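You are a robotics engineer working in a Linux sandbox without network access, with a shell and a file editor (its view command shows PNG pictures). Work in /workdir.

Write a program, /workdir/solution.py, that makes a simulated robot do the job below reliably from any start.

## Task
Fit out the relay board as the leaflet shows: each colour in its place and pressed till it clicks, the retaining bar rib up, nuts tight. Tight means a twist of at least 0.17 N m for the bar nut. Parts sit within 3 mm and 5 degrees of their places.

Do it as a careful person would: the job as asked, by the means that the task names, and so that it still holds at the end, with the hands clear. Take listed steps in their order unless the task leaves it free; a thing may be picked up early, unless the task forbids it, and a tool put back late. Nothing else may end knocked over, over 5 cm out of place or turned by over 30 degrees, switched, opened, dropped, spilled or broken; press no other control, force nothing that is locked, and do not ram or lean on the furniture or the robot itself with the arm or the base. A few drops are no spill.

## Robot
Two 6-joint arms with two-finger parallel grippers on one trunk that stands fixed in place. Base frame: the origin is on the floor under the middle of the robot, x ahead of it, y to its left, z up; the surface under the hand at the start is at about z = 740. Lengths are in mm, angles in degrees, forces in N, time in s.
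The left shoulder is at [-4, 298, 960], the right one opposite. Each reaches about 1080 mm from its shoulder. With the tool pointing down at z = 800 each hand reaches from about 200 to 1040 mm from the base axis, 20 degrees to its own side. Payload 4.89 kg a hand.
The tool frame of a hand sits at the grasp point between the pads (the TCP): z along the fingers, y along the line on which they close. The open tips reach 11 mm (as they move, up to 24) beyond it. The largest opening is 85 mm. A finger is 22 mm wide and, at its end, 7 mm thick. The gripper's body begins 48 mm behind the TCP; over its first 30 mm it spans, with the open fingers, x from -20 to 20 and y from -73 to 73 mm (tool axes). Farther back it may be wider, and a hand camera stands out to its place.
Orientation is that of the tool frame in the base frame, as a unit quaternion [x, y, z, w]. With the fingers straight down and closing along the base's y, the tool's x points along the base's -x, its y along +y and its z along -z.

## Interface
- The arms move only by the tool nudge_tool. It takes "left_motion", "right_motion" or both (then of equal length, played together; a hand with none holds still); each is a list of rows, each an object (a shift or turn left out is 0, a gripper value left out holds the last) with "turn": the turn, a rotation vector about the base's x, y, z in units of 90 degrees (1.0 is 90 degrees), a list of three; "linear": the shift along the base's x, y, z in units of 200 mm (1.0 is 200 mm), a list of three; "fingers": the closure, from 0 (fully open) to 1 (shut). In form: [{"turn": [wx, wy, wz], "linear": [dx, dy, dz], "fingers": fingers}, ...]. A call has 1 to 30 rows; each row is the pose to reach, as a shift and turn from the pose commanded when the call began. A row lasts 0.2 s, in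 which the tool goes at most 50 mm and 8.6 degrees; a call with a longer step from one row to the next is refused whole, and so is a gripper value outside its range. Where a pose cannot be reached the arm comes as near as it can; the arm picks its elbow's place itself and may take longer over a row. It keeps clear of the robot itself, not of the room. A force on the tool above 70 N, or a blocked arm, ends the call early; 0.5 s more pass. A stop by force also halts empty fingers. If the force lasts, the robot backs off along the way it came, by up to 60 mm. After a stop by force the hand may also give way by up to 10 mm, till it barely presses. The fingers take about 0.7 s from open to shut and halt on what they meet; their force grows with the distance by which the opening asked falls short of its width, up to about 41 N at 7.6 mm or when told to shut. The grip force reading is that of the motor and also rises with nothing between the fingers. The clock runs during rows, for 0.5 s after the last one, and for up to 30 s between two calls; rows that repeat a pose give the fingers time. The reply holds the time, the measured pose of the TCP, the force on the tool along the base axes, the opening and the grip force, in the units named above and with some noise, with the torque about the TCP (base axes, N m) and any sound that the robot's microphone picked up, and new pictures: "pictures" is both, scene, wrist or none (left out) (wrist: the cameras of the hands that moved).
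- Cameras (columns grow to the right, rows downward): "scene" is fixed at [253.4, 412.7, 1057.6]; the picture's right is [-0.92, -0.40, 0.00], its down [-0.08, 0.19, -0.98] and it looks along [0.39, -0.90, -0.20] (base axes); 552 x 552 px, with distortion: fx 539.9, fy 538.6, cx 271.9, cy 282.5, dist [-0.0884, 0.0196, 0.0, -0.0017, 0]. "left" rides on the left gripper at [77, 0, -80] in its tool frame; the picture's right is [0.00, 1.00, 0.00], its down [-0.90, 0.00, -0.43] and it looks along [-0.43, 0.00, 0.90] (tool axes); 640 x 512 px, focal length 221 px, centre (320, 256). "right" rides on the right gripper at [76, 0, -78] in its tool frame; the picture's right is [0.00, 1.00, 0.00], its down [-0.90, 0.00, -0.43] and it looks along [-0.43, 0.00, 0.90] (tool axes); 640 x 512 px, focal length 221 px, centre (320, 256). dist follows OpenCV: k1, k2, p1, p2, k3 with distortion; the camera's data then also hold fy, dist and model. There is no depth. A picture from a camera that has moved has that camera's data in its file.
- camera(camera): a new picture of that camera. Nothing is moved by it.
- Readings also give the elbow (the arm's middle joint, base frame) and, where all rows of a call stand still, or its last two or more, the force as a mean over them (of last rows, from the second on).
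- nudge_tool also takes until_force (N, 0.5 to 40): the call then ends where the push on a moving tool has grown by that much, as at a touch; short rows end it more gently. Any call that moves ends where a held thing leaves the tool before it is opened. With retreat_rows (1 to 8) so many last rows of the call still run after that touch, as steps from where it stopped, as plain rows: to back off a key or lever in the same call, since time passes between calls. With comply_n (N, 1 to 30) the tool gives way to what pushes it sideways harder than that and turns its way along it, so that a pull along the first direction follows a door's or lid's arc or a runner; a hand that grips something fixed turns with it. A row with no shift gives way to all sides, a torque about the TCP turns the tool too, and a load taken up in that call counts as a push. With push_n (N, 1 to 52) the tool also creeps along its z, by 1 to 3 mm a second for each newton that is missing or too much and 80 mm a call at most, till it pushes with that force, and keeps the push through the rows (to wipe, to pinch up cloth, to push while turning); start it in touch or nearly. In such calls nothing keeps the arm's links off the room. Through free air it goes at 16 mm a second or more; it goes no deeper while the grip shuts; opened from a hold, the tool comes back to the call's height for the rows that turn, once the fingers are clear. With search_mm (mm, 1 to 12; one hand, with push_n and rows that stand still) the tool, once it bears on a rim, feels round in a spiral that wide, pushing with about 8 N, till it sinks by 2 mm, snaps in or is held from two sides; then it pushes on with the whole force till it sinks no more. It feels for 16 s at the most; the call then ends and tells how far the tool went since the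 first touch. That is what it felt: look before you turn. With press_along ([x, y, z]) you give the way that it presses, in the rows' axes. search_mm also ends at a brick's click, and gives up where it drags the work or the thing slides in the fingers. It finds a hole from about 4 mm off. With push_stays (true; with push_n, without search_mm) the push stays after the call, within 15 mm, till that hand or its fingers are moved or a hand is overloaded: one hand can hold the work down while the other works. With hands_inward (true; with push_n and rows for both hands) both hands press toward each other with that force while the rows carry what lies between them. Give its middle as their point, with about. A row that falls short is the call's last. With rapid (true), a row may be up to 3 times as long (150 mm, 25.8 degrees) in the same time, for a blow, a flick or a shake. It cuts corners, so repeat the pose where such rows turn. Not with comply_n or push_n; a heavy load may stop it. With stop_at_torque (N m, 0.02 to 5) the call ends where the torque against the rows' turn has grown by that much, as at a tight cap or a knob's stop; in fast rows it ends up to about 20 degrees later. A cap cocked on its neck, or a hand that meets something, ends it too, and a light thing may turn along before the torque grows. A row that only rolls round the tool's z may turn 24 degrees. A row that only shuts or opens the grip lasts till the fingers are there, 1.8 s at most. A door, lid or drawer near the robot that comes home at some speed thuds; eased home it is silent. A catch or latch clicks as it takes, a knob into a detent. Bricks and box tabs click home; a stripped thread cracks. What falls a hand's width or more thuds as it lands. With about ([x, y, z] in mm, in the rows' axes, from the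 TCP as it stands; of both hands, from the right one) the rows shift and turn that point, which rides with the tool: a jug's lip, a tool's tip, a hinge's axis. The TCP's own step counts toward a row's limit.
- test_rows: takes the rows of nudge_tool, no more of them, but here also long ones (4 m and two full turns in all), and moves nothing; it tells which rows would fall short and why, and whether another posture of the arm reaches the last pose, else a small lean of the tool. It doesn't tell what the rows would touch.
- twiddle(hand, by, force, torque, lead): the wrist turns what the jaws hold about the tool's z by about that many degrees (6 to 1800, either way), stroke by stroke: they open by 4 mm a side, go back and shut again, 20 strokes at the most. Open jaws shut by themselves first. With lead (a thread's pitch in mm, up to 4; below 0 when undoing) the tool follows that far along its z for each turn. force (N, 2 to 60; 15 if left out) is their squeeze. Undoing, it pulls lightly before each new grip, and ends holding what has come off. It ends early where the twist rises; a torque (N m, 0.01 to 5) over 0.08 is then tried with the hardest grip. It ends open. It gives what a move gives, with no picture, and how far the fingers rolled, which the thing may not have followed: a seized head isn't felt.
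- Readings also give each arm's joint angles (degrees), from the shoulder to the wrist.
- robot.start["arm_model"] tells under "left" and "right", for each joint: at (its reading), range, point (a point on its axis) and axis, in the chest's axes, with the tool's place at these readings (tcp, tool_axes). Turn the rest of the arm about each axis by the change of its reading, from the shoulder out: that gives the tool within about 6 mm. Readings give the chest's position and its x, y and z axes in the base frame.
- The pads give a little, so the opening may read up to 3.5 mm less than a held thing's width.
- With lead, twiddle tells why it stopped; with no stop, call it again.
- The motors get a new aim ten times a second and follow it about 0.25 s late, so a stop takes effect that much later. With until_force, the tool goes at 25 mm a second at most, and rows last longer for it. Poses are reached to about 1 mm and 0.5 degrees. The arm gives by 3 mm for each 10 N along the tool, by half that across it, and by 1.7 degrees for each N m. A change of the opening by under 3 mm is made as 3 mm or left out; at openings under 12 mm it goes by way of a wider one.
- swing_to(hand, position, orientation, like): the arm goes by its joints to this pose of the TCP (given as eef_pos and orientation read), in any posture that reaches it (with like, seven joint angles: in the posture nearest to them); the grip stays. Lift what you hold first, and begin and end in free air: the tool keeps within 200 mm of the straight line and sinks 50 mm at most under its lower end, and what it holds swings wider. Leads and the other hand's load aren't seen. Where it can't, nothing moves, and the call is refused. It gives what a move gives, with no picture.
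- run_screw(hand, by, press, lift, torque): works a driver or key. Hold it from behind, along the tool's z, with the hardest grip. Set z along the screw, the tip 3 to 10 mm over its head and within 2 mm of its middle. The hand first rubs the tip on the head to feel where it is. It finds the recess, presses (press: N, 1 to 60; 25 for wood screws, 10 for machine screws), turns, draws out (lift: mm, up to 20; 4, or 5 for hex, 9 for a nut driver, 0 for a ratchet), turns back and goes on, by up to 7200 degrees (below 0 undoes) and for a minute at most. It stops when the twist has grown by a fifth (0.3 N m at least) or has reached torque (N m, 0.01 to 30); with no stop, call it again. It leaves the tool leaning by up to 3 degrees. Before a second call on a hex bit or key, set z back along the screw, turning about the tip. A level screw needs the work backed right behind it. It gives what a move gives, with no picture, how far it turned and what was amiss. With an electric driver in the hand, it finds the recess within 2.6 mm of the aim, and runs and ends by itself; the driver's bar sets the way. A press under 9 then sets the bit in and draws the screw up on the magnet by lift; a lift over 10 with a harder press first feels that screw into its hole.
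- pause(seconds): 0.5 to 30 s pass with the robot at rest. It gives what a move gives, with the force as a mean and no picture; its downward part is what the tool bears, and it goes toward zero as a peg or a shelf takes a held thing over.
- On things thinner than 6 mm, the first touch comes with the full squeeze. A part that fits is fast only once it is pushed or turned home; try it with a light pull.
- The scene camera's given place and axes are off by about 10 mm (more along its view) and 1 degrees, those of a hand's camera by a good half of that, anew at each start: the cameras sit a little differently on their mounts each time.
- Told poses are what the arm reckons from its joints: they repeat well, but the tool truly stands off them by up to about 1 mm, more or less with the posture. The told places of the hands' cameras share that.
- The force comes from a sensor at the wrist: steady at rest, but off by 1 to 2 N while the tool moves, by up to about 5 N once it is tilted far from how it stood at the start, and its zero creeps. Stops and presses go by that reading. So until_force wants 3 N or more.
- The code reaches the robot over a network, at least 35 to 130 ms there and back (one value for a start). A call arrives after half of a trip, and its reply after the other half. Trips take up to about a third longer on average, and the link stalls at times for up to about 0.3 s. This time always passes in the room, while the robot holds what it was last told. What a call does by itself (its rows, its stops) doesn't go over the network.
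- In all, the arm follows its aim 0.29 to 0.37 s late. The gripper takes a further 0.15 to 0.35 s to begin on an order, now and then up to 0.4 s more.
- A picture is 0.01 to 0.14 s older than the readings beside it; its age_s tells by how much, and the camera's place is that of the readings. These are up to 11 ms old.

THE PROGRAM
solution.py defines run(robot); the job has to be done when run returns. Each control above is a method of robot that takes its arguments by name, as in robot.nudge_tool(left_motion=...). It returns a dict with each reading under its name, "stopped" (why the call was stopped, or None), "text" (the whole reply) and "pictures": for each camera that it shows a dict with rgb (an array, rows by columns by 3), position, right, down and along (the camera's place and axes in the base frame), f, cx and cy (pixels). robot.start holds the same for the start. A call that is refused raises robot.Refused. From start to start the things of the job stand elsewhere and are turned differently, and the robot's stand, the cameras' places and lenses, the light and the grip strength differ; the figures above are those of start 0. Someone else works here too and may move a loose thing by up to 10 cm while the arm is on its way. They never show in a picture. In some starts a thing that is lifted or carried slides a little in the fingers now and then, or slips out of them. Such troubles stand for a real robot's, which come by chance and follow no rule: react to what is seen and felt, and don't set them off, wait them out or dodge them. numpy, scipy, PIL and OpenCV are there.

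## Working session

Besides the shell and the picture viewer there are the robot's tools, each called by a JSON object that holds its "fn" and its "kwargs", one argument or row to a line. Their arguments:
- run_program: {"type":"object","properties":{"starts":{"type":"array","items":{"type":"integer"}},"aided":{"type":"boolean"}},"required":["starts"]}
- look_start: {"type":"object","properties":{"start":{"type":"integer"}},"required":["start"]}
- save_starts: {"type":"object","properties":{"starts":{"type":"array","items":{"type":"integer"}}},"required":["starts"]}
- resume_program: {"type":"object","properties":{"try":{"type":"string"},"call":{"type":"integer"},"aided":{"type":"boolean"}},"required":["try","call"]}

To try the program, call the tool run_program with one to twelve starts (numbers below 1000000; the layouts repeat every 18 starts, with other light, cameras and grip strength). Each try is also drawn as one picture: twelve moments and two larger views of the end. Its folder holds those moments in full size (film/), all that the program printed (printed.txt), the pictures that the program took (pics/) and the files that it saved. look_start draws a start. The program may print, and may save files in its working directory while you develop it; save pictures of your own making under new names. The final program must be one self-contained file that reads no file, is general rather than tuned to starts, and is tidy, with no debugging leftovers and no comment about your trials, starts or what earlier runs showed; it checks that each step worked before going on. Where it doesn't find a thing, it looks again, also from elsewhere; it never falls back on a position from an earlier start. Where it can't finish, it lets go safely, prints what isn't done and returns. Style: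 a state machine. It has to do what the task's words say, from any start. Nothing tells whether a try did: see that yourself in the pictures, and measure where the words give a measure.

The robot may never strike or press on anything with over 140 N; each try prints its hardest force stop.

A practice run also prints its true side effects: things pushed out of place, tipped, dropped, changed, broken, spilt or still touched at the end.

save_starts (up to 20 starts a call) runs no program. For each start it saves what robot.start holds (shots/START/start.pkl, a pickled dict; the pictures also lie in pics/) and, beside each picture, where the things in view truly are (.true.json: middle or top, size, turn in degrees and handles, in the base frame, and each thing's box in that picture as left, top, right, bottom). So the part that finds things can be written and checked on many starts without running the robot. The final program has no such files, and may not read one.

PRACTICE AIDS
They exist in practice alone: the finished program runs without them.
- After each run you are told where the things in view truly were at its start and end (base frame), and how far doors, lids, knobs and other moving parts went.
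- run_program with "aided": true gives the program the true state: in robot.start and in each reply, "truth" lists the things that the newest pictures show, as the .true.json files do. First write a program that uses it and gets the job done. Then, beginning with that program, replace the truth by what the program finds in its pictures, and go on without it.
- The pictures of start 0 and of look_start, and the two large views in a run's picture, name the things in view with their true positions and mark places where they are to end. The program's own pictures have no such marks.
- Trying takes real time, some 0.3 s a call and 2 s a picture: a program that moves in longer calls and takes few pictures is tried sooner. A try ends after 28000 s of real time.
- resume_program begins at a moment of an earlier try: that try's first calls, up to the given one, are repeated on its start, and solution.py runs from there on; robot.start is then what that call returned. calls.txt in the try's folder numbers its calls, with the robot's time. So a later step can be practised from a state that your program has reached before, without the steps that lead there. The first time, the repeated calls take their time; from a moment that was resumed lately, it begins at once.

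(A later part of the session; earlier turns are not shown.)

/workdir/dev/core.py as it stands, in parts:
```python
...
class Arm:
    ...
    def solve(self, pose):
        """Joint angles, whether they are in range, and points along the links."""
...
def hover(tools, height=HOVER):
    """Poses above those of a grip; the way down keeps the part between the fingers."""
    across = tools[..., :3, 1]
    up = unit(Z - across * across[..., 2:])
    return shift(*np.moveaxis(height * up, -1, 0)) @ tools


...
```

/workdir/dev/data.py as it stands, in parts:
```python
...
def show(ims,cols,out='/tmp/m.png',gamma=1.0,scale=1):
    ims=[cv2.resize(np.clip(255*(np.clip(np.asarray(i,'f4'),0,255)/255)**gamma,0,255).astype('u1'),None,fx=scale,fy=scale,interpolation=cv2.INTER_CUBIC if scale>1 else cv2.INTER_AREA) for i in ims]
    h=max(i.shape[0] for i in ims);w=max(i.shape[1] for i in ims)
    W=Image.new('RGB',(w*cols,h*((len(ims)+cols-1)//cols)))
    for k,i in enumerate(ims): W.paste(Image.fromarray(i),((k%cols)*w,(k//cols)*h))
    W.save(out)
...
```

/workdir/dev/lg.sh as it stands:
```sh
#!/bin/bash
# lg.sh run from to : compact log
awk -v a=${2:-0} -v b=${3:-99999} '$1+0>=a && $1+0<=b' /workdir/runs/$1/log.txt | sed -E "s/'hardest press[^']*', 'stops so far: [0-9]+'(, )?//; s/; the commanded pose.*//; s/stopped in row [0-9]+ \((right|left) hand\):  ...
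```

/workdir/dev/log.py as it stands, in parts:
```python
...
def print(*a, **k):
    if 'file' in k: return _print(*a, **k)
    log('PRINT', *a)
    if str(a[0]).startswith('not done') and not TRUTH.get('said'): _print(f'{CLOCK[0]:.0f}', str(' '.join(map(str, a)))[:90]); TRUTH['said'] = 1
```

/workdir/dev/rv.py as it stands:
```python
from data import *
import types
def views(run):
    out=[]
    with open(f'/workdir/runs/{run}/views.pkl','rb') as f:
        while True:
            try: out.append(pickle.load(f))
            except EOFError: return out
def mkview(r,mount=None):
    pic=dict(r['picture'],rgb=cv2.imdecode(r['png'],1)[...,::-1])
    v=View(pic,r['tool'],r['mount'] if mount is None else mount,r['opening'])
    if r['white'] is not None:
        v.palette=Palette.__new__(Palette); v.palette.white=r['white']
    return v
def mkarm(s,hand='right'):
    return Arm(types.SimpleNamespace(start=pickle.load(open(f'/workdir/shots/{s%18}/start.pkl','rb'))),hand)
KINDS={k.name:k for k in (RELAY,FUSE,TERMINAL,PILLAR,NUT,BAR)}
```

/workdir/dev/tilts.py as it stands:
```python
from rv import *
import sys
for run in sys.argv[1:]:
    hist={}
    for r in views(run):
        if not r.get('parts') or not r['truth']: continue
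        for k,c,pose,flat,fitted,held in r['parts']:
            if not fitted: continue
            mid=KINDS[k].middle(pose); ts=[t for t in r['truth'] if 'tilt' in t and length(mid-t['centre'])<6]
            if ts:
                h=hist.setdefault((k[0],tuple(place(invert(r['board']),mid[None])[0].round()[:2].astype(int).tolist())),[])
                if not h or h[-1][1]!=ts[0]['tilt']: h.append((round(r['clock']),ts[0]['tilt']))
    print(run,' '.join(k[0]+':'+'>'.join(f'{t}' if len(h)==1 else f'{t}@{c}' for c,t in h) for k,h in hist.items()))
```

```bash
cd /workdir; cat dev/src/40_board.py dev/src/45_colour.py dev/src/50_parts.py dev/src/52_fit.py
```

```text
# ------------------------------------------------------------------------------------- board
# The board's frame lies on the middle of its face, with x toward the relays and y to the left.

TABLE_LEVEL = 740.0      # as told; it is measured before anything is taken
BOARD_HEIGHT = 14.0
BOARD_HALF = (77.0, 130.0)
CIRCUIT_HALF = (70.0, 118.0)
RIM_HEIGHT, RIM_WIDTH = 6.5, 3.2
RIM_REFLECTION = 4.0     # the rims seem to reach this far into the glossy face
STUD_HEIGHT = 62.0
STUDS = [np.array([42.2, y, 0.0]) for y in (108.0, -108.0)]


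@dataclass
class Socket:
    name: str
    centre: np.ndarray
    half: tuple


SOCKETS = [Socket(f'{letter}{k + 1}', np.array([x, ((count - 1) / 2 - k) * pitch, 0]), half)
           for letter, count, x, pitch, half in (('K', 4, 42.2, 48.0, (15.0, 11.9)),
                                                 ('F', 3, -4.7, 55.0, (8.1, 13.0)),
                                                 ('X', 4, -47.4, 52.0, (8.8, 13.2)))
           for k in range(count)]


def guess_board(views, middle, span, level, cell, ruled_out=()):
    """The likeliest pose of the board, and how well its green face matches there."""
    steps = np.arange(-span, span + 1, cell)
    points = np.stack(np.meshgrid(middle[0] + steps, middle[1] + steps, [level]), -1)[:, :, 0]
    total, seen = 0.0, 0.0
    for view in views:
        pixels = view.project(points)
        red, green, blue = np.moveaxis(sample(view.rgb, pixels), -1, 0)
        weight = sample(view.free, pixels) * (green > 30) / length(points - view.eye) ** 4
        total, seen = total + weight * (green - (red + blue) / 2) / (green + 10), seen + weight
    greenness = total / np.maximum(seen, 1e-20)
    greenness[seen == 0] = np.median(greenness[seen > 0])
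    greenness = np.clip(greenness, -0.05, 0.5).astype(np.float32)
    half = int(160 / cell)
    best = np.full(greenness.shape, -1.0)
    best_angle = np.zeros(greenness.shape)
    for angle in np.arange(-180.0, 180.0, cell):
        pattern = np.full((2 * half + 1,) * 2, 0.13, np.float32)
        layers = [(rectangle(*BOARD_HALF), 0.0), (rectangle(*CIRCUIT_HALF), 0.35)]
        for socket in SOCKETS:
            layers += [(rectangle(*socket.half) + socket.centre, 0.0),
                       (rectangle(*np.subtract(socket.half, 4.5)) + socket.centre, 0.3)]
        for outline, value in layers:
            fill_hull(pattern, place(turn(Z, angle), outline)[:, :2] / cell + half, value)
        padded = np.pad(greenness, half, constant_values=np.median(greenness))
        match = cv2.matchTemplate(padded, cv2.GaussianBlur(pattern, (0, 0), 1.0),
                                  cv2.TM_CCOEFF_NORMED)
        best_angle[match > best] = angle
        best = np.maximum(best, match)
    for spot in ruled_out:
        best[length(points - spot) < 100] = -1
    index = np.unravel_index(best.argmax(), best.shape)
    return shift(*points[index]) @ turn(Z, best_angle[index]), best[index]


def match_socket(view, board, socket, reach):
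    """The pixel of an empty socket's middle, and how well the picture matches there."""
    pose, fine = board @ shift(*socket.centre), 6
    inner = np.subtract(socket.half, RIM_WIDTH)
    rings = [place(pose, rectangle(*half, z)) for half in (socket.half, inner)
             for z in (-RIM_REFLECTION, RIM_HEIGHT)]
    pixels = view.project(np.array(rings))
    low = np.floor(pixels.min((0, 1))).astype(int) - 3
    size = np.ceil(pixels.max((0, 1))).astype(int) + 4 - low
    window = (slice(low[1] - reach, low[1] + size[1] + reach),
              slice(low[0] - reach, low[0] + size[0] + reach))
    if (low < reach).any() or (low + size + reach > view.free.shape[::-1]).any() \
            or view.free[window].min() < 1:
        return None, 0.0
    outer_foot, outer_top, inner_foot, inner_top = (pixels - low + 0.5) * fine - 0.5
    pattern = np.ones(size[::-1] * fine, np.float32)
    for first, second, shade in ((outer_foot, outer_top, 0.0), (inner_foot, inner_top, 0.0),
                                 (outer_top, inner_top, 0.4)):
        for k in range(4):
            fill_hull(pattern, np.array([first[k - 1], first[k], second[k], second[k - 1]]), shade)
    pattern = cv2.GaussianBlur(cv2.resize(pattern, size, interpolation=cv2.INTER_AREA), (0, 0), 1.2)
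    match = cv2.matchTemplate(np.float32(view.pixels[window][..., 1]), pattern, cv2.TM_CCOEFF_NORMED)
    row, column = np.unravel_index(match.argmax(), match.shape)
    if not (0 < row < 2 * reach and 0 < column < 2 * reach):
        return None, 0.0
    peak = [at + 0.5 * (before - after) / (before - 2 * top + after) for at, (before, top, after)
            in ((column, match[row, column - 1:column + 2]), (row, match[row - 1:row + 2, column]))]
    return view.project(origin(pose) + Z * RIM_HEIGHT / 2) + peak - reach, match.max()


def socket_sightings(view, board, reach):
    """The empty sockets that a view shows well: their middles on the board, and their pixels."""
    matches = [(socket, *match_socket(view, board, socket, reach)) for socket in SOCKETS]
    good = [(socket.centre + Z * RIM_HEIGHT / 2, pixel) for socket, pixel, quality in matches
            if quality > 0.6]
    return np.reshape([g[0] for g in good], (-1, 3)), np.reshape([g[1] for g in good], (-1, 2))


def board_in_view(view, board, reach=7):
    """The board's pose as one view has it, and on how many sockets that rests."""
    for reach in (reach, 3):
        points, pixels = socket_sightings(view, board, reach)
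        if len(points) < 4:
            return board, 0

        def moved(change, start=board):
            return start @ shift(*change[:3]) @ turn(Z, change[3])

        fit = least_squares(lambda c: (view.project(place(moved(c), points)) - pixels).ravel(),
                            np.zeros(4), loss='cauchy', f_scale=0.7)
        board = moved(fit.x)
    return board, int((length(fit.fun.reshape(-1, 2)) < 1.5).sum())


def calibrate(views, boards, mount, level=None):
    """The camera's mount and the board's pose that agree best with all views of the sockets,
    and with the board's level if that has been felt."""
    board, start = boards[0], mount
    for _ in range(3):
        sightings = [socket_sightings(view, own, 3) for view, own in zip(views, boards)]

        def moved(change, mount=mount, board=board):
            return (mount @ shift(*change[:3]) @ spin(change[3:6]),
                    board @ shift(*change[6:9]) @ turn(Z, change[9]))

        def errors(change):
            seat, pose = moved(change)
            misses = [(view.project(place(pose, points), view.tool @ seat) - pixels).ravel()
                      for view, (points, pixels) in zip(views, sightings)]
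            felt = np.full(30, 0.0 if level is None else origin(pose)[2] - level)
            return np.concatenate(misses + [(origin(seat) - origin(start)) / 40, felt])

        fit = least_squares(errors, np.zeros(10), loss='soft_l1', f_scale=0.4)
        mount, board = moved(fit.x)
        for view in views:
            view.set_mount(mount)
        boards = [board] * len(views)
    return mount, board


# ----------------------------------------------------------------------------------- colours

HUES = {'red': 3.0, 'brown': 22.0, 'orange': 24.0, 'yellow': 45.0, 'green': 110.0, 'blue': 221.0}
TABLE_COLOUR = np.array([0.878, 1.0, 0.905])


def ramp(value, zero, one):
    return np.clip((value - zero) / (one - zero), 0, 1)


def chroma(rgb):
    """Hue and colourfulness as a complex number; glare changes neither."""
    red, green, blue = np.moveaxis(rgb, -1, 0)
    return red - (green + blue) / 2 + 0.866j * (green - blue)


class Palette:
    """Tells colours apart in the light of the day, which the table round the board shows."""

    def __init__(self, views, board):
        x, y = grid(np.arange(-200.0, 170, 8), np.arange(-300.0, 300, 8))
        points = place(board, np.c_[x, y, 0 * x - BOARD_HEIGHT][(abs(x) > 95) | (abs(y) > 150)])
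        table = np.median(np.vstack([sample(view.rgb, view.project(points[view.sees(points)]))
                                     for view in views]), 0)
        self.white = (table / TABLE_COLOUR).astype(np.float32)

    def likeness(self, rgb, colour):
        """How much each pixel looks like a colour, from 0 to 1."""
        rgb = rgb / self.white
        light, colourful = rgb.mean(-1), chroma(rgb)
        tint = colourful / (light + 0.01)
        noise = 0.008 / (light + 0.02)
        if colour == 'table':
            off = abs(tint - chroma(TABLE_COLOUR) / TABLE_COLOUR.mean())
            return ramp(off - noise, 0.075, 0.035) * ramp(light, 0.22, 0.36)
        if colour == 'white':
            return ramp(abs(tint - (0.065 + 0.085j)), 0.095, 0.05) * ramp(light, 0.35, 0.55)
        if colour not in HUES:
            dark, bright = {'black': (-1, 0.72), 'grey': (0.5, 1.7), 'metal': (0.35, 9)}[colour]
            return (ramp(abs(tint) - noise, 0.08, 0.035) * ramp(light - dark, 0, 0.15)
                    * ramp(bright - light, 0, 0.15))
        off = abs(wrap(np.degrees(np.angle(colourful)) - HUES[colour]))
        like = ramp(off, 15, 8) * ramp(abs(tint), 0.17, 0.28)
        vivid = ramp(np.maximum(abs(tint) / 0.85, abs(colourful) / 0.66), 0.88, 1.1)
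        return like * {'orange': vivid, 'brown': 1 - vivid}.get(colour, 1)


# ------------------------------------------------------------------------------------- parts
# A part's frame lies on the middle of its underside as it is fitted: z up, and y across its
# wide side.

def prism(outline, low, high):
    return outline + Z * low, outline + Z * high


class Shape:
    """Convex solids, each either in the part's own colour or in some other."""

    def __init__(self, own, other=()):
        self.solids = list(own) + list(other)
        self.own = np.arange(len(self.solids)) < len(own)
        self.corners = np.vstack([np.vstack(solid) for solid in self.solids])
        self.middle = (self.corners.min(0) + self.corners.max(0)) / 2
        self.radius = length(self.corners - self.middle).max()
        self.planes, edges = [], []
        for low, high in self.solids:
            outward = unit(np.cross(np.roll(low, -1, 0) - low, Z))
            self.planes.append((np.vstack([outward, -Z, Z]),
                                np.r_[dot(outward, low), -low[0, 2], high[0, 2]]))
            for k in range(len(low)):
                for a, b, faces in ((low[k - 1], low[k], (outward[k - 1], -Z)),
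                                    (high[k - 1], high[k], (outward[k - 1], Z)),
                                    (low[k], high[k], (outward[k - 1], outward[k]))):
                    count = round(length(b - a) / max(2.0, self.radius / 30))
                    edges += [(a + (b - a) * (n + 0.5) / count, unit(b - a), *faces)
                              for n in range(count)]
        self.edges = np.array(edges)
        self.surface = np.vstack([skin(*solid, 3.0) for solid in self.solids])
        self.probes = np.vstack([self.corners, self.surface[::len(self.surface) // 60]])

    def cast(self, eye, points):
        """Where the rays from an eye through points first meet the shape (1 is at the point),
        and which solid they meet."""
        depths = []
        for normals, offsets in self.planes:
            rate = (points - eye) @ normals.T + 1e-9
            reach = (offsets - normals @ eye) / rate
            enter = np.where(rate < 0, reach, -np.inf).max(1)
            depths.append(np.where(enter < np.where(rate > 0, reach, np.inf).min(1), enter, np.inf))
        return np.min(depths, 0), np.argmin(depths, 0)

    def visible_edges(self, eye):
        """Points on the outline and on the sharp edges that an eye sees, and their directions."""
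        points, along, first, second = np.moveaxis(self.edges, 1, 0)
        facing = np.array([dot(eye - points, first), dot(eye - points, second)]) > 0
        drawn = (facing[0] != facing[1]) | facing.all(0) & (dot(first, second) < 0.5)
        drawn[drawn] = self.cast(eye, points[drawn])[0] > 1 - 0.4 / length(eye - self.middle)
        return points[drawn], along[drawn]


@dataclass(eq=False)
class Kind:
    name: str
    shape: Shape
    size: tuple          # width along x and y of what the fingers hold, and the height of its top
    grip_from: float     # the height at which that begins
    tips: float          # the height of the fingertips on it while it is fitted
    rating: float        # what a true sighting of it is rated at the least
    round: bool = False
    reversible: bool = False

    def middle(self, pose):
        return place(pose, self.shape.middle[None])[..., 0, :]

    def rests(self):
        """The poses in which it can rest on a level face, with its middle over the origin, and
        for each the turn after which it looks the same."""
        ways = [(X, 0, 180), (Y, -90, 360), (X, 90, 360), (X, 180, 180)]
        if self.round:
            ways = [(X, 0, 0), (Y, -90, 180)] if self.reversible else [(X, 0, 0), ways[1], (X, 180, 0)]
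        poses = [turn(axis, angle) @ shift(*-self.shape.middle) for axis, angle, _ in ways]
        return [(shift(z=-place(pose, self.shape.corners)[:, 2].min()) @ pose, way[2])
                for pose, way in zip(poses, ways)]

    def turns(self):
        """The turns about its own z after which it looks the same."""
        return turn(Z, np.arange(0.0, 360, 15 if self.round else 180))

    def readings(self, pose):
        """The poses that a sighting may stand for: either end of a reversible part is a top."""
        if not self.reversible:
            return [pose]
        ways = [pose, pose @ shift(z=self.size[2]) @ turn(X, 180)]
        return sorted((way for way in ways if way[2, 2] > -0.6), key=lambda way: -way[2, 2])


def block(width, depth, low, high):
    return prism(rectangle(width / 2, depth / 2), low, high)


def hole(diameter, depth, x=0.0):
    return prism(circle(diameter / 2, sides=8) + X * x, -0.05, depth + 0.05)


PLATE_THICKNESS = 5.0
RELAY = Kind('relay', Shape([block(21, 28, 7, 40.5)], [block(17, 23.5, 0, 7)]),
             size=(21.0, 28.0, 40.5), grip_from=7.0, tips=19.0, rating=1.08)
FUSE = Kind('fuse', Shape([block(13, 25, 7, 26.5)], [block(9.5, 20, 0, 7)]),
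            size=(13.0, 25.0, 26.5), grip_from=7.0, tips=12.0, rating=1.0)
TERMINAL = Kind('terminal', Shape([block(16, 23, 7, 23.5), block(11, 20, 0, 7)],
                                  [block(11.1, 15, 1, 6), block(3.4, 19, 23, 23.55)]),
                size=(16.0, 23.0, 23.5), grip_from=7.0, tips=11.0, rating=0.85)
PILLAR = Kind('pillar', Shape([prism(circle(8), 0, 45)], [hole(6.6, 45)]),
              size=(16.0, 16.0, 45.0), grip_from=0.0, tips=24.0, rating=0.95, round=True, reversible=True)
NUT = Kind('nut', Shape([prism(circle(12.2), 5, 16), prism(circle(8), 0, 5)], [hole(5.4, 16)]),
           size=(24.4, 24.4, 16.0), grip_from=5.0, tips=3.0, rating=0.8, round=True)
BAR = Kind('bar', Shape([block(240, 24, 0, PLATE_THICKNESS), block(140, 14, PLATE_THICKNESS, 14)],
                        [hole(8, PLATE_THICKNESS, x) for x in (-108, 108)]),
           size=(140.0, 14.0, 14.0), grip_from=PLATE_THICKNESS, tips=6.5, rating=0.85)
SLAB = Shape([prism(rectangle(*BOARD_HALF), -BOARD_HEIGHT, 0)])
BOARD_SHAPE = Shape(SLAB.solids
                    + [prism(rectangle(*s.half) + s.centre, 0, RIM_HEIGHT) for s in SOCKETS]
                    + [prism(circle(3.5, sides=8) + stud, 0, STUD_HEIGHT) for stud in STUDS])


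@dataclass(eq=False)
class Step:
    """A part that the leaflet asks for, and its place on the board."""
    name: str
    kind: Kind
    colour: str
    place: np.ndarray
    entry: float         # how far above its place it first meets the board

    def __str__(self):
        return f'{self.colour} {self.kind.name} {self.name}'


def leaflet():
    """The leaflet's steps, in their order."""
    plugs = ([(RELAY, colour) for colour in ('orange', 'blue', 'blue', 'orange')]
             + [(FUSE, colour) for colour in ('red', 'yellow', 'brown')]
             + [(TERMINAL, colour) for colour in ('green', 'green', 'grey', 'green')])
    steps = [Step('in ' + socket.name, kind, colour,
                  shift(*socket.centre) @ turn(Z, 90 * (kind is RELAY)), RIM_HEIGHT)
             for socket, (kind, colour) in zip(SOCKETS, plugs)]
    studs = list(zip(('on the left stud', 'on the right stud'), STUDS))
    steps += [Step(name, PILLAR, 'white', shift(*stud), STUD_HEIGHT) for name, stud in studs]
    level = PILLAR.size[2]
    steps += [Step('on the pillars', BAR, 'metal', shift(STUDS[0][0], 0, level) @ turn(Z, 90),
                   STUD_HEIGHT - level)]
    level += PLATE_THICKNESS
    return steps + [Step(name, NUT, 'black', shift(*stud + Z * level), STUD_HEIGHT - level)
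                    for name, stud in studs]


# ---------------------------------------------------------------------- finding parts in views

class Match:
    """Rates poses of a part against one view, by edges and by colours.  What is visible is
    worked out once, so the poses must be near the one that is given."""

    # What the part's colour, and any colour but the table's, count for: round the part, on its
    # other solids and on its own.
    COLOUR_WEIGHTS = np.array([[-1.0, -0.4], [-0.5, 1.0], [1.0, 0.0]])

    def __init__(self, view, kind, colour, pose):
        self.view, self.maps, self.tones = view, view.part_maps(colour), view.tones()
        shape = kind.shape
        eye = place(invert(pose), view.eye[None])[0]
        points, along = shape.visible_edges(eye)
        seen = view.sees(place(pose, points))
        self.edges = points[seen]
        run = (view.project(place(pose, self.edges + along[seen]))
               - view.project(place(pose, self.edges)))
        self.across = 0.8 * unit(run)[:, ::-1] * [1, -1]
        self.edge_weights = length(run) / max(length(run).sum(), 1e-9)

        ahead = unit(shape.middle - eye)
        first = unit(np.cross(ahead, np.eye(3)[abs(ahead).argmin()] if kind is not BAR else X))
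        axes = np.array([first, np.cross(ahead, first)])
        flat = (shape.corners - eye) @ axes.T * (
            length(shape.middle - eye) / ((shape.corners - eye) @ ahead))[:, None]
        steps = [np.arange(low - 5, high + 5, 2.2) for low, high in zip(flat.min(0), flat.max(0))]
        points = shape.middle + np.stack(grid(*steps), -1) @ axes
        depth, solid = shape.cast(eye, points)
        hit = np.isfinite(depth)
        points[hit] = eye + (points[hit] - eye) * depth[hit, None]
        near = ndimage.binary_dilation(hit.reshape(len(steps[0]), -1), iterations=2).ravel()
        seen = near & view.sees(place(pose, points))
        self.share = (hit & seen).sum() / hit.sum()
        self.points = points[seen]
        role = (1 * hit + (hit & shape.own[solid]))[seen]
        self.weights = self.COLOUR_WEIGHTS[role].ravel() / max((role > 0).sum(), 1)

    def edge_strength(self, poses):
        pixels = self.view.project(place(poses, self.edges))
        step = length(sample(self.tones, pixels + self.across) - sample(self.tones, pixels - self.across))
        return step / (step + 0.1) @ self.edge_weights

    def colour_fit(self, poses):
        values = sample(self.maps, self.view.project(place(poses, self.points)))
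        return values.reshape(poses.shape[:-2] + (-1,)) @ self.weights

    def __call__(self, poses):
        return self.edge_strength(poses) + 0.7 * self.colour_fit(poses)


def rate(matches, poses):
    """The mean rating of poses over several views, each by how much of the part it shows."""
    return sum(match.share * match(poses) for match in matches) / max(
        sum(match.share for match in matches), 0.3)


def refine(views, kind, colour, pose, spread, axes=np.eye(4), rounds=9, ground=None):
    """Search round a pose for the best one that rests on the ground, if that is given.  The
    spread tells how far to shift along the given axes and to turn about them."""
    random = np.random.default_rng(0)
    free = np.flatnonzero(spread)
    pivot = shift(*kind.middle(pose) - origin(axes)) @ axes
    count = 30 + 25 * len(free)

    def moved(values):
        change = np.zeros(values.shape[:-1] + (6,))
        change[..., free] = values
        return pivot @ shift(*change.T[:3]) @ spin(change[..., 3:]) @ invert(pivot) @ pose

    def merit(poses):
        gap = 0.0 if ground is None else ground.clearance(place(poses, kind.shape.probes))
        return rate(matches, poses) - 0.1 * np.maximum(-gap, 0) - 0.3 * ramp(gap, 8, 28)

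    mean, cover = np.zeros(len(free)), np.diag(np.square(spread)[free]).astype(float)
    for step in range(rounds):
        if step % 3 == 0:
            matches = [Match(view, kind, colour, moved(mean)) for view in views]
        values = np.vstack([mean, random.multivariate_normal(mean, cover, count)])
        best = values[np.argsort(-merit(moved(values)))[:count // 7]]
        cover = 0.25 * cover + 0.75 * (best - mean).T @ (best - mean) / len(best)
        mean = best.mean(0)
    return moved(mean), float(merit(moved(mean)))


def best_fit(fits):
    return max(fits, key=lambda fit: fit[1], default=(None, 0.0))


def flat_guesses(views, kind, colour, spot):
    """Poses of a part that rests flat near a spot, the best rated first."""
    x, y = grid(*[np.arange(-6.0, 7, 2)] * 2)
    guesses = []
    for rest, period in kind.rests:
        for yaw in np.arange(0, max(period, 1), 15):
            pose = shift(*spot) @ turn(Z, yaw) @ rest
            ratings = rate([Match(view, kind, colour, pose) for view in views], shift(x, y) @ pose)
            best = ratings.argmax()
            guesses.append((shift(x[best], y[best]) @ pose, ratings[best]))
    return [pose for pose, _ in sorted(guesses, key=lambda guess: -guess[1])]


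def refine_flat(views, kind, colour, pose, distance, angle, rounds=9):
    """Refine the pose of a part that rests flat."""
    turning = 0 if kind.round and abs(pose[2, 2]) > 0.9 else angle
    return refine(views, kind, colour, pose, (distance, distance, 0, 0, 0, turning), rounds=rounds)


def refine_freely(views, kind, colour, pose, distance, angle, ground, rounds=9):
    """Refine the pose of a part that may lie at any slant."""
    angles = (angle, angle / 6, angle / 6) if kind is BAR else (angle, angle, angle * (not kind.round))
    return refine(views, kind, colour, pose, (distance,) * 3 + angles, pose, rounds, ground)


def fit_flat(views, kind, colour, spot):
    """The best pose of a part that rests flat near a spot, and its rating."""
    pose, _ = best_fit(refine_flat(views[:2], kind, colour, guess, 1.5, 6, 4)
                       for guess in flat_guesses(views[:2], kind, colour, spot)[:5])
    return refine_flat(views, kind, colour, pose, 0.8, 2, 6)


def fit_freely(views, kind, colour, spot, ground):
    """The best pose of a part that lies anyhow on the ground near a spot, and its rating."""
    guesses = [guess for level in ground.levels_near(spot)
               for guess in flat_guesses(views[:3], kind, colour, np.r_[spot[:2], level])[:6]]
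    pose, _ = best_fit(refine_freely(views[:3], kind, colour, guess, 3, 13, ground) for guess in guesses)
    return refine_freely(views, kind, colour, pose, 1, 4, ground)
```

```bash
cd /workdir; for r in runs/022_*; do echo "== $r"; grep -a "RAISED" $r/log.txt | cut -c1-130 | head -8; grep -ac "^ *[0-9.]* study" $r/log.txt; done; dev/lg.sh 022_start186 1300 2000 | head -60
```

```text
== runs/022_start180
  196.9 take RAISED Trouble('a move was stopped: stopped in row 7 (right hand): the held thing left the tool; the comman call 55
  732.0 carry RAISED Trouble('a move was stopped: stopped in row 4 (right hand): the held thing left the tool; the comman call 234
 1315.6 carry RAISED Trouble('a move was stopped: stopped in row 4 (right hand): the held thing left the tool; the comman call 438
6
== runs/022_start182
 1130.4 approach RAISED Trouble('there is no free way') call 374
 1139.0 search RAISED ValueError('operands could not be broadcast together with shapes (9,) (9,307,454) ') call 375
1
== runs/022_start184
1
== runs/022_start185
  563.3 set_down RAISED Trouble('a move fell short') call 169
  916.0 carry RAISED Trouble('a move was stopped: stopped in row 18 (right hand): the held thing left the tool; the comma call 288
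 1500.0 take RAISED Trouble('a move was stopped: stopped in row 6 (right hand): the held thing left the tool; the comman call 482
6
== runs/022_start186
  419.3 study RAISED Trouble('the orange relay is not where it seemed to be') call 128
 1307.4 approach RAISED Trouble('a move fell short') call 431
 1353.9 approach RAISED Trouble('a move fell short') call 440
 1400.2 approach RAISED Trouble('a move fell short') call 449
 1444.7 approach RAISED Trouble('a move fell short') call 458
 1486.7 approach RAISED Trouble('a move fell short') call 467
 1530.7 approach RAISED Trouble('a move fell short') call 476
 1575.2 approach RAISED Trouble('a move fell short') call 485
18
== runs/022_start187
1
== runs/022_start188
  115.8 study RAISED Trouble('the orange relay is not where it seemed to be') call 24
5
== runs/022_start190
  737.6 take RAISED Trouble('the fingers shut to 0 mm, not on the green terminal') call 251
3
 1307.4 approach RAISED Trouble('a move fell short') call 431
 1325.6 find_bar metal bar v73 1.08 at [-167.1 -80.6 13.1] z-row [0.0, -0.65, 0.76] err [0.2 -0.5 -0.2]
 1346.4 fit_bar metal bar v76 1.06 at [-167.2 -80.3 13.2] z-row [-0.0, -0.65, 0.76] err [0.2 -0.3 -0.2]
 1346.4 study flat False #439
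 1346.4 choose metal bar at [-167 -80 13] up 0.8 w14 gap8 lean 41>0 to [-0 -240] up 1 #439
 1353.9 approach RAISED Trouble('a move fell short') call 440
 1372.3 find_bar metal bar v79 1.08 at [-167.1 -80.5 13.2] z-row [-0.0, -0.65, 0.76] err [0.3 -0.5 -0.2]
 1392.0 fit_bar metal bar v82 1.06 at [-167 -80.3 13.2] z-row [-0.0, -0.66, 0.75] err [0.3 -0.3 -0.1]
 1392.0 study flat False #448
 1392.0 choose metal bar at [-167 -80 13] up 0.8 w14 gap8 lean 41>0 to [-0 -240] up 1 #448
 1400.2 approach RAISED Trouble('a move fell short') call 449
 1418.0 find_bar metal bar v85 1.07 at [-167.1 -80.1 13.2] z-row [0.0, -0.65, 0.76] err [0.3 -0.1 -0.2]
 1437.3 fit_bar metal bar v88 1.07 at [-167.3 -80.4 13.2] z-row [-0.0, -0.66, 0.75] err [0.1 -0.3 -0.1]
 1437.3 study flat False #457
 1437.3 choose metal bar at [-167 -80 13] up 0.8 w14 gap8 lean 41>0 to [-0 -240] up 1 #457
 1444.7 approach RAISED Trouble('a move fell short') call 458
 1462.2 find_bar metal bar v91 1.07 at [-167.2 -80.5 13.2] z-row [0.0, -0.66, 0.76] err [0.2 -0.5 -0.2]
 1480.7 fit_bar metal bar v94 1.07 at [-167.2 -80.3 13.1] z-row [-0.0, -0.65, 0.76] err [0.2 -0.2 -0.2]
 1480.7 study flat False #466
 1480.7 choose metal bar at [-167 -80 13] up 0.8 w14 gap8 lean 41>0 to [-0 -240] up 1 #466
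 1486.7 approach RAISED Trouble('a move fell short') call 467
 1504.3 find_bar metal bar v97 1.08 at [-167.1 -80.3 13.2] z-row [0.0, -0.66, 0.75] err [0.3 -0.3 -0.2]
 1523.3 fit_bar metal bar v100 1.06 at [-167 -80.3 13.2] z-row [-0.0, -0.66, 0.75] err [0.3 -0.2 -0.2]
 1523.3 study flat False #475
 1523.3 choose metal bar at [-167 -80 13] up 0.8 w14 gap8 lean 41>0 to [-0 -240] up 1 #475
 1530.7 approach RAISED Trouble('a move fell short') call 476
 1548.5 find_bar metal bar v103 1.07 at [-167.1 -80.3 13.2] z-row [0.0, -0.66, 0.76] err [0.3 -0.3 -0.2]
 1568.0 fit_bar metal bar v106 1.05 at [-167.1 -80.4 13.2] z-row [0.0, -0.66, 0.75] err [0.2 -0.4 -0.1]
 1568.0 study flat False #484
 1568.0 choose metal bar at [-167 -80 13] up 0.8 w14 gap8 lean 41>0 to [-0 -240] up 1 #484
 1575.2 approach RAISED Trouble('a move fell short') call 485
 1593.0 find_bar metal bar v109 1.08 at [-167.1 -80.4 13.2] z-row [0.0, -0.66, 0.76] err [0.2 -0.4 -0.2]
 1610.8 fit_bar metal bar v112 1.06 at [-167.1 -80.3 13.2] z-row [0.0, -0.66, 0.75] err [0.2 -0.3 -0.2]
 1610.8 study flat False #493
 1610.8 choose metal bar at [-167 -80 13] up 0.8 w14 gap8 lean 41>0 to [-0 -240] up 1 #493
 1618.4 approach RAISED Trouble('a move fell short') call 494
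 1636.3 find_bar metal bar v115 1.07 at [-167.2 -80.4 13.2] z-row [0.0, -0.65, 0.76] err [0.2 -0.4 -0.2]
 1656.1 fit_bar metal bar v118 1.06 at [-167.1 -80.4 13.2] z-row [-0.0, -0.66, 0.75] err [0.3 -0.4 -0.1]
 1656.1 study flat False #502
 1656.1 choose metal bar at [-167 -80 13] up 0.7 w14 gap8 lean 42>0 to [-0 -240] up 1 #502
 1663.3 approach RAISED Trouble('a move fell short') call 503
 1681.4 find_bar metal bar v121 1.06 at [-167.1 -80.4 13.2] z-row [0.0, -0.65, 0.76] err [0.2 -0.4 -0.2]
 1701.9 fit_bar metal bar v124 1.06 at [-167.2 -80.3 13.2] z-row [-0.0, -0.66, 0.75] err [0.2 -0.3 -0.1]
 1701.9 study flat False #511
 1701.9 choose metal bar at [-167 -80 13] up 0.8 w14 gap8 lean 41>0 to [-0 -240] up 1 #511
 1709.4 approach RAISED Trouble('a move fell short') call 512
 1727.3 find_bar metal bar v127 1.07 at [-167.2 -80.5 13.2] z-row [-0.0, -0.66, 0.76] err [0.2 -0.5 -0.2]
 1747.2 fit_bar metal bar v130 1.07 at [-167.2 -80.3 13.2] z-row [-0.0, -0.66, 0.75] err [0.1 -0.3 -0.2]
 1747.2 study flat False #520
 1747.2 choose metal bar at [-167 -80 13] up 0.8 w14 gap8 lean 41>0 to [-0 -240] up 1 #520
 1754.5 approach RAISED Trouble('a move fell short') call 521
 1772.3 find_bar metal bar v133 1.07 at [-167.1 -80.5 13.2] z-row [0.0, -0.65, 0.76] err [0.2 -0.5 -0.2]
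 1792.2 fit_bar metal bar v136 1.06 at [-167.1 -80.3 13.2] z-row [-0.0, -0.66, 0.75] err [0.2 -0.2 -0.1]
 1792.2 study flat False #529
 1792.2 choose metal bar at [-167 -80 13] up 0.7 w14 gap8 lean 41>0 to [-0 -240] up 1 #529
 1799.3 approach RAISED Trouble('a move fell short') call 530
 1817.5 find_bar metal bar v139 1.06 at [-167.2 -80.3 13.2] z-row [0.0, -0.65, 0.76] err [0.1 -0.3 -0.2]
 1837.7 fit_bar metal bar v142 1.07 at [-167.2 -80.3 13.2] z-row [-0.0, -0.66, 0.75] err [0.2 -0.2 -0.1]
 1837.7 study flat False #538
 1837.7 choose metal bar at [-167 -80 13] up 0.8 w14 gap8 lean 41>0 to [-0 -240] up 1 #538
```

```bash
cd /workdir; tail -40 runs/022_start182/log.txt | cut -c1-170; dev/py dev/tilts.py runs/022_* 2>&1 | tail -20
```

```text
 1093.0       . plug_in off [-1.  -0.2  7.9] turn 0.3 op 22.7 ["stopped in row 10 (left hand): the force on the tool changed by as much as was asked; the commanded pose n
 1101.0       . plug_in off [-1.  -0.3  3.8] turn 1.0 op 22.7 ['the left tool went since the first touch: [0.3, -0.3, -2.0]', 'stopped in row 5 (left hand): it sank and b
 1105.5       . plug_in off [-1.2 -0.3 -0.4] turn 0.3 op 22.7 ['heard: snap', "stopped in row 15 (left hand): the force on the tool changed by as much as was asked; the c
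 1109.0 plug_in [790.9 244.2 835.5] op 32.0 [0.1s #366]
 1116.1       . press_home off [ 0.2  0.  12.7] turn 0.3 op 0.0 ["stopped in row 12 (left hand): the force on the tool changed by as much as was asked; the commanded pose
 1118.9       . press_home off [ 0.4 -0.  12.6] turn 0.4 op 0.0 ["stopped in row 11 (left hand): the force on the tool changed by as much as was asked; the commanded pose
 1120.3 press_home [791.7 244.7 835.3] op 0.0 [0.0s #371]
 1121.6    refine check terminal v52 0.88 shift [-1.2  0.1  0. ] turn [0. 0. 0.] err [ 0.  -0.3 -0.9]
 1121.6 check TILT grey terminal 0 [754.0, 778.0] [0.5s #372]
 1121.6 PRINT done: grey terminal in X3
 1121.6 tick_off [791.7 244.8 835.1] op 0.0 [0.0s #372]
 1121.6 choose [791.7 244.8 835.1] op 0.0 [0.6s #372]
 1130.4    fit_flat green terminal v53 1.10 at [ 125.1 -224.2    8. ] z-row [1.0, 0.0, 0.0] err [ 0.4 -0.5 -0.6]
 1130.4    fit_freely green terminal v53 1.13 at [ 122.5 -222.6   15.6] z-row [1.0, -0.08, -0.01] err [-2.6 -1.2  6.9]
 1130.4 study flat True [4.0s #374]
 1130.4 choose [1036.4  257.9  860.8] op 85.0 [0.8s #374]
 1130.4 make_room white pillar at [  82. -233.   23.] up 1.0 w16 gap8 lean 25>25 to [-100. -220.] up 1 [2.6s #374]
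 1130.4 approach RAISED Trouble('there is no free way') call 374
 1130.4 PRINT approach: there is no free way
 1139.0 recover [1036.4  257.9  861. ] op 85.0 [0.0s #375]
 1139.0 search RAISED ValueError('operands could not be broadcast together with shapes (9,) (9,307,454) ') call 375
 1139.0 Traceback (most recent call last):
  File "solution.py", line 2229, in state
    nxt = fn(self, *a)
  File "solution.py", line 1919, in search
    if bench.retrieve(bench.look_round(spot, 250), lost.kind, lost.colour,
       ~~~~~~~~~~~~~~^^^^^^^^^^^^^^^^^^^^^^^^^^^^^^^^^^^^^^^^^^^^^^^^^^^^^
                      where & bench.around(spot, 190), self.doubt):
                      ^^^^^^^^^^^^^^^^^^^^^^^^^^^^^^^^^^^^^^^^^^^^
  File "solution.py", line 1605, in retrieve
    pose, rating = find_stray(views, ground, kind, colour, where)
                   ~~~~~~~~~~^^^^^^^^^^^^^^^^^^^^^^^^^^^^^^^^^^^^
  File "solution.py", line 2216, in f
    p, r = fn(*a)
           ~~^^^^
  File "solution.py", line 1071, in find_stray
    layers = evidence(views, ground.table, colour, levels) * ((above > 5) & (above < 30))
             ~~~~~~~~~~~~~~~~~~~~~~~~~~~~~~~~~~~~~~~~~~~~~~^~~~~~~~~~~~~~~~~~~~~~~~~~~~~~
ValueError: operands could not be broadcast together with shapes (9,) (9,307,454) 

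Traceback (most recent call last):
  File "/workdir/dev/tilts.py", line 5, in <module>
    for r in views(run):
             ~~~~~^^^^^
  File "/workdir/dev/rv.py", line 5, in views
    with open(f'/workdir/runs/{run}/views.pkl','rb') as f:
         ~~~~^^^^^^^^^^^^^^^^^^^^^^^^^^^^^^^^^^^^^^^
FileNotFoundError: [Errno 2] No such file or directory: '/workdir/runs/runs/022_start180/views.pkl'
```

```bash
cd /workdir; sed -n 428,442p runs/022_start186/calls.txt | cut -c1-400; grep -a -B6 -m1 "1307.4 approach RAISED" runs/022_start186/log.txt | cut -c1-400; cat dev/rv.py dev/tilts.py; dev/py dev/tilts.py 022_start{180,182,184,185,186,187,188,190} | tail -20
```

```text
428 1288.5 s nudge_tool
429 1292.8 s nudge_tool
430 1299.2 s nudge_tool
431 1307.4 s nudge_tool
432 1309.0 s pause
433 1310.0 s nudge_tool
434 1314.7 s nudge_tool
435 1319.1 s nudge_tool
436 1325.6 s nudge_tool
437 1335.3 s nudge_tool
438 1339.8 s nudge_tool
439 1346.4 s nudge_tool
440 1353.9 s nudge_tool
441 1355.5 s pause
442 1356.5 s nudge_tool
 1285.0 PRINT done: white pillar on the right stud
 1285.0 tick_off [ 722.8 -418.5  847.9] op 24.4 [0.0s #427]
 1285.0 choose [ 722.8 -418.5  847.9] op 24.4 [0.0s #427]
 1299.2    fit_bar metal bar v70 1.06 at [-167.2  -80.4   13.2] z-row [-0.0, -0.66, 0.75] err [ 0.1 -0.3 -0.2]
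 1299.2 study flat False [6.5s #430]
 1299.2 choose metal bar at [-167.  -80.   13.] up 0.8 w14 gap8 lean 41>0 to [  -0. -240.] up 1 [2.0s #430]
 1307.4 approach RAISED Trouble('a move fell short') call 431
from data import *
import types
def views(run):
    out=[]
    with open(f'/workdir/runs/{run}/views.pkl','rb') as f:
        while True:
            try: out.append(pickle.load(f))
            except EOFError: return out
def mkview(r,mount=None):
    pic=dict(r['picture'],rgb=cv2.imdecode(r['png'],1)[...,::-1])
    v=View(pic,r['tool'],r['mount'] if mount is None else mount,r['opening'])
    if r['white'] is not None:
        v.palette=Palette.__new__(Palette); v.palette.white=r['white']
    return v
def mkarm(s,hand='right'):
    return Arm(types.SimpleNamespace(start=pickle.load(open(f'/workdir/shots/{s%18}/start.pkl','rb'))),hand)
KINDS={k.name:k for k in (RELAY,FUSE,TERMINAL,PILLAR,NUT,BAR)}
from rv import *
import sys
for run in sys.argv[1:]:
    hist={}
    for r in views(run):
        if not r.get('parts') or not r['truth']: continue
        for k,c,pose,flat,fitted,held in r['parts']:
            if not fitted: continue
            mid=KINDS[k].middle(pose); ts=[t for t in r['truth'] if 'tilt' in t and length(mid-t['centre'])<6]
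            if ts:
                h=hist.setdefault((k[0],tuple(place(invert(r['board']),mid[None])[0].round()[:2].astype(int).tolist())),[])
                if not h or h[-1][1]!=ts[0]['tilt']: h.append((round(r['clock']),ts[0]['tilt']))
    print(run,' '.join(k[0]+':'+'>'.join(f'{t}' if len(h)==1 else f'{t}@{c}' for c,t in h) for k,h in hist.items()))
022_start180 r:0@181>3@1251 r:0 r:0 r:0 f:0 f:0 f:0 t:0 t:0 t:0 t:0 p:0 p:0 b:0 n:0 n:0
022_start182 r:0 r:0 r:0 r:0 f:0 f:0 f:0 t:0 t:0 t:0
022_start184 r:0@214>1@1143 r:0 r:0 r:0 f:0 f:1 f:0 t:0 t:0 t:0 t:0 p:0 p:0 b:0 n:0 n:0
022_start185 r:0@196>1@1436 r:0 r:0 r:0@531>3@1471 f:1 f:0 f:0 t:0 t:0 t:0 t:0 p:0 p:0 b:0 n:0 n:0
022_start186 r:0@234>2@1250 r:0 r:0 r:0 f:1 f:0 f:1 t:0 t:0 t:0 t:0 p:0 p:0
022_start187 r:0@192>1@1193 r:0 r:0 r:0@449>1@1226 f:0 f:0 f:0 t:0 t:0 t:0 t:0 p:0 p:0 b:0 n:0 n:0
022_start188 r:0@289>2@1248 r:0 r:0 r:0 f:0 f:1 f:0 t:0 t:0 t:0 t:0 p:0 p:0 b:0 n:0 n:0
022_start190 r:0@177>2@1177 r:0 r:0 r:0 f:0 f:1 f:1 t:0 t:0 t:0 t:0 p:0 p:0 b:0 n:0 n:0
```

```bash
cd /workdir; ls runs/022_start186 runs/022_start186/film; cat dev/data.py | head -60
```

```text
runs/022_start186:
calls.txt
film
film.png
log.txt
pics
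printed.txt
solution.py
views.pkl

runs/022_start186/film:
00_0s.png
01_52s.png
02_127s.png
03_212s.png
04_300s.png
05_474s.png
06_661s.png
07_961s.png
08_1124s.png
09_1386s.png
10_1626s.png
11_1942s.png
import sys, glob, pickle, time; sys.path.insert(0,'/workdir/dev')
from core import *
from PIL import Image
np.set_printoptions(precision=2,suppress=True,linewidth=170)
def load(s):
    f=sorted(glob.glob(f'/workdir/data/{s}.pkl'))[-1]
    d=pickle.load(open(f,'rb'))
    d['views']=[]
    for sh in d['shots']:
        v=View(sh['picture'],sh['tool'],d['mount'],sh['opening']); v.tag=sh['tag']; d['views'].append(v)
    return d
def show(ims,cols,out='/tmp/m.png',gamma=1.0,scale=1):
    ims=[cv2.resize(np.clip(255*(np.clip(np.asarray(i,'f4'),0,255)/255)**gamma,0,255).astype('u1'),None,fx=scale,fy=scale,interpolation=cv2.INTER_CUBIC if scale>1 else cv2.INTER_AREA) for i in ims]
    h=max(i.shape[0] for i in ims);w=max(i.shape[1] for i in ims)
    W=Image.new('RGB',(w*cols,h*((len(ims)+cols-1)//cols)))
    for k,i in enumerate(ims): W.paste(Image.fromarray(i),((k%cols)*w,(k//cols)*h))
    W.save(out)
def loadp(s,dz=0):
    d=load(s); p=Palette([v for v in d['views'] if v.tag=='board'],d['board']); d['palette']=p
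    for v in d['views']: v.palette=p
    return d
def kind_of(name):
    w=name.split()
    if name=='retaining bar': return BAR,'metal'
    if name=='bar nut': return NUT,'black'
    if name=='pillar': return PILLAR,'white'
    return {'relay':RELAY,'fuse':FUSE,'terminal':TERMINAL}[w[1]],w[0]
def overlay(v,kind,pose,r=34,S=4):
    c=v.project(place(pose,kind.shape.middle[None]))[0]; lo=np.round(c).astype(int)-r
    im=cv2.resize(np.pad(v.rgb,((400,400),(400,400),(0,0)))[lo[1]+400:lo[1]+400+2*r,lo[0]+400:lo[0]+400+2*r],None,fx=S,fy=S,interpolation=cv2.INTER_CUBIC)
    pts,_=kind.shape.visible_edges(place(invert(pose),v.eye[None])[0])
    for q in (v.project(place(pose,pts))-lo+0.5)*S-0.5: cv2.circle(im,tuple(np.round(q).astype(int).tolist()),1,(255,0,255),-1)
    return im
def best_views(views,c,n=3,maxd=330):
    c=np.asarray(c,float)
    ring=c+circle(22,sides=6)
    vs=[v for v in views if v.sees(ring).all() and length(v.eye-c)<maxd]
    vs.sort(key=lambda v:length(v.eye-c)*(1+length(v.eye[:2]-c[:2])/300))
    return vs[:n]
```

```bash
cd /workdir; cat > /tmp/a.py <<'E'
from rv import *
vs=views('022_start186')
sel=[r for r in vs if r['n'] in (70,71,72)]
ims=[]
for r in sel:
    v=mkview(r); ims.append(v.rgb)
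im=np.array(Image.open('/workdir/runs/022_start186/film/09_1386s.png').convert('RGB'))
print(im.shape)
ims.append(cv2.resize(im,(640,int(640*im.shape[0]/im.shape[1]))))
show(ims,2)
r=[r for r in vs if r['n']==73][0]
print(r['plan'], r['part'])
for t in vs[0]['truth']+vs[70]['truth']:
    if 'retain' in t['name']: print(t)
r=[r for r in vs if r['n']==72][0]
arm=mkarm(186); 
r2=vs[73]; pose=r2['part'][2]; tool=hover(pose@r2['plan']['grip'])
print(tool.round(2), arm.solve(tool)[:2], arm.solve(r['tool'])[:2], r['tool'].round(2), arm.limits)
E
dev/py /tmp/a.py
```

```text
(400, 640, 3)
{'grip': array([[ 1.  , -0.  , -0.  , 30.  ],
       [-0.  , -1.  ,  0.  , -0.  ],
       [-0.  ,  0.  , -1.  , 34.79],
       [ 0.  ,  0.  ,  0.  ,  1.  ]]), 'width': np.float64(14.0), 'room': (8.0, 3.0), 'target': array([[  -0.87,   -0.5 ,    0.  ,  680.25],
       [   0.5 ,   -0.87,    0.  , -551.07],
       [   0.  ,    0.  ,    1.  ,  739.7 ],
       [   0.  ,    0.  ,    0.  ,    1.  ]]), 'final': False} None
{'name': 'retaining bar', 'centre': [513.0, -391.0, 753.0], 'size': [240.0, 24.0, 14.0], 'yaw': -92.0, 'tilt': 44, 'foot_top_z': [740.0, 767.0]}
{'name': 'retaining bar', 'centre': [513.0, -391.0, 753.0], 'size': [240.0, 24.0, 14.0], 'yaw': -92.0, 'tilt': 44, 'foot_top_z': [740.0, 767.0]}Traceback (most recent call last):
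  File "/tmp/a.py", line 17, in <module>
    r2=vs[73]; pose=r2['part'][2]; tool=hover(pose@r2['plan']['grip'])
                    ~~~~~~~~~~^^^
TypeError: 'NoneType' object is not subscriptable
```

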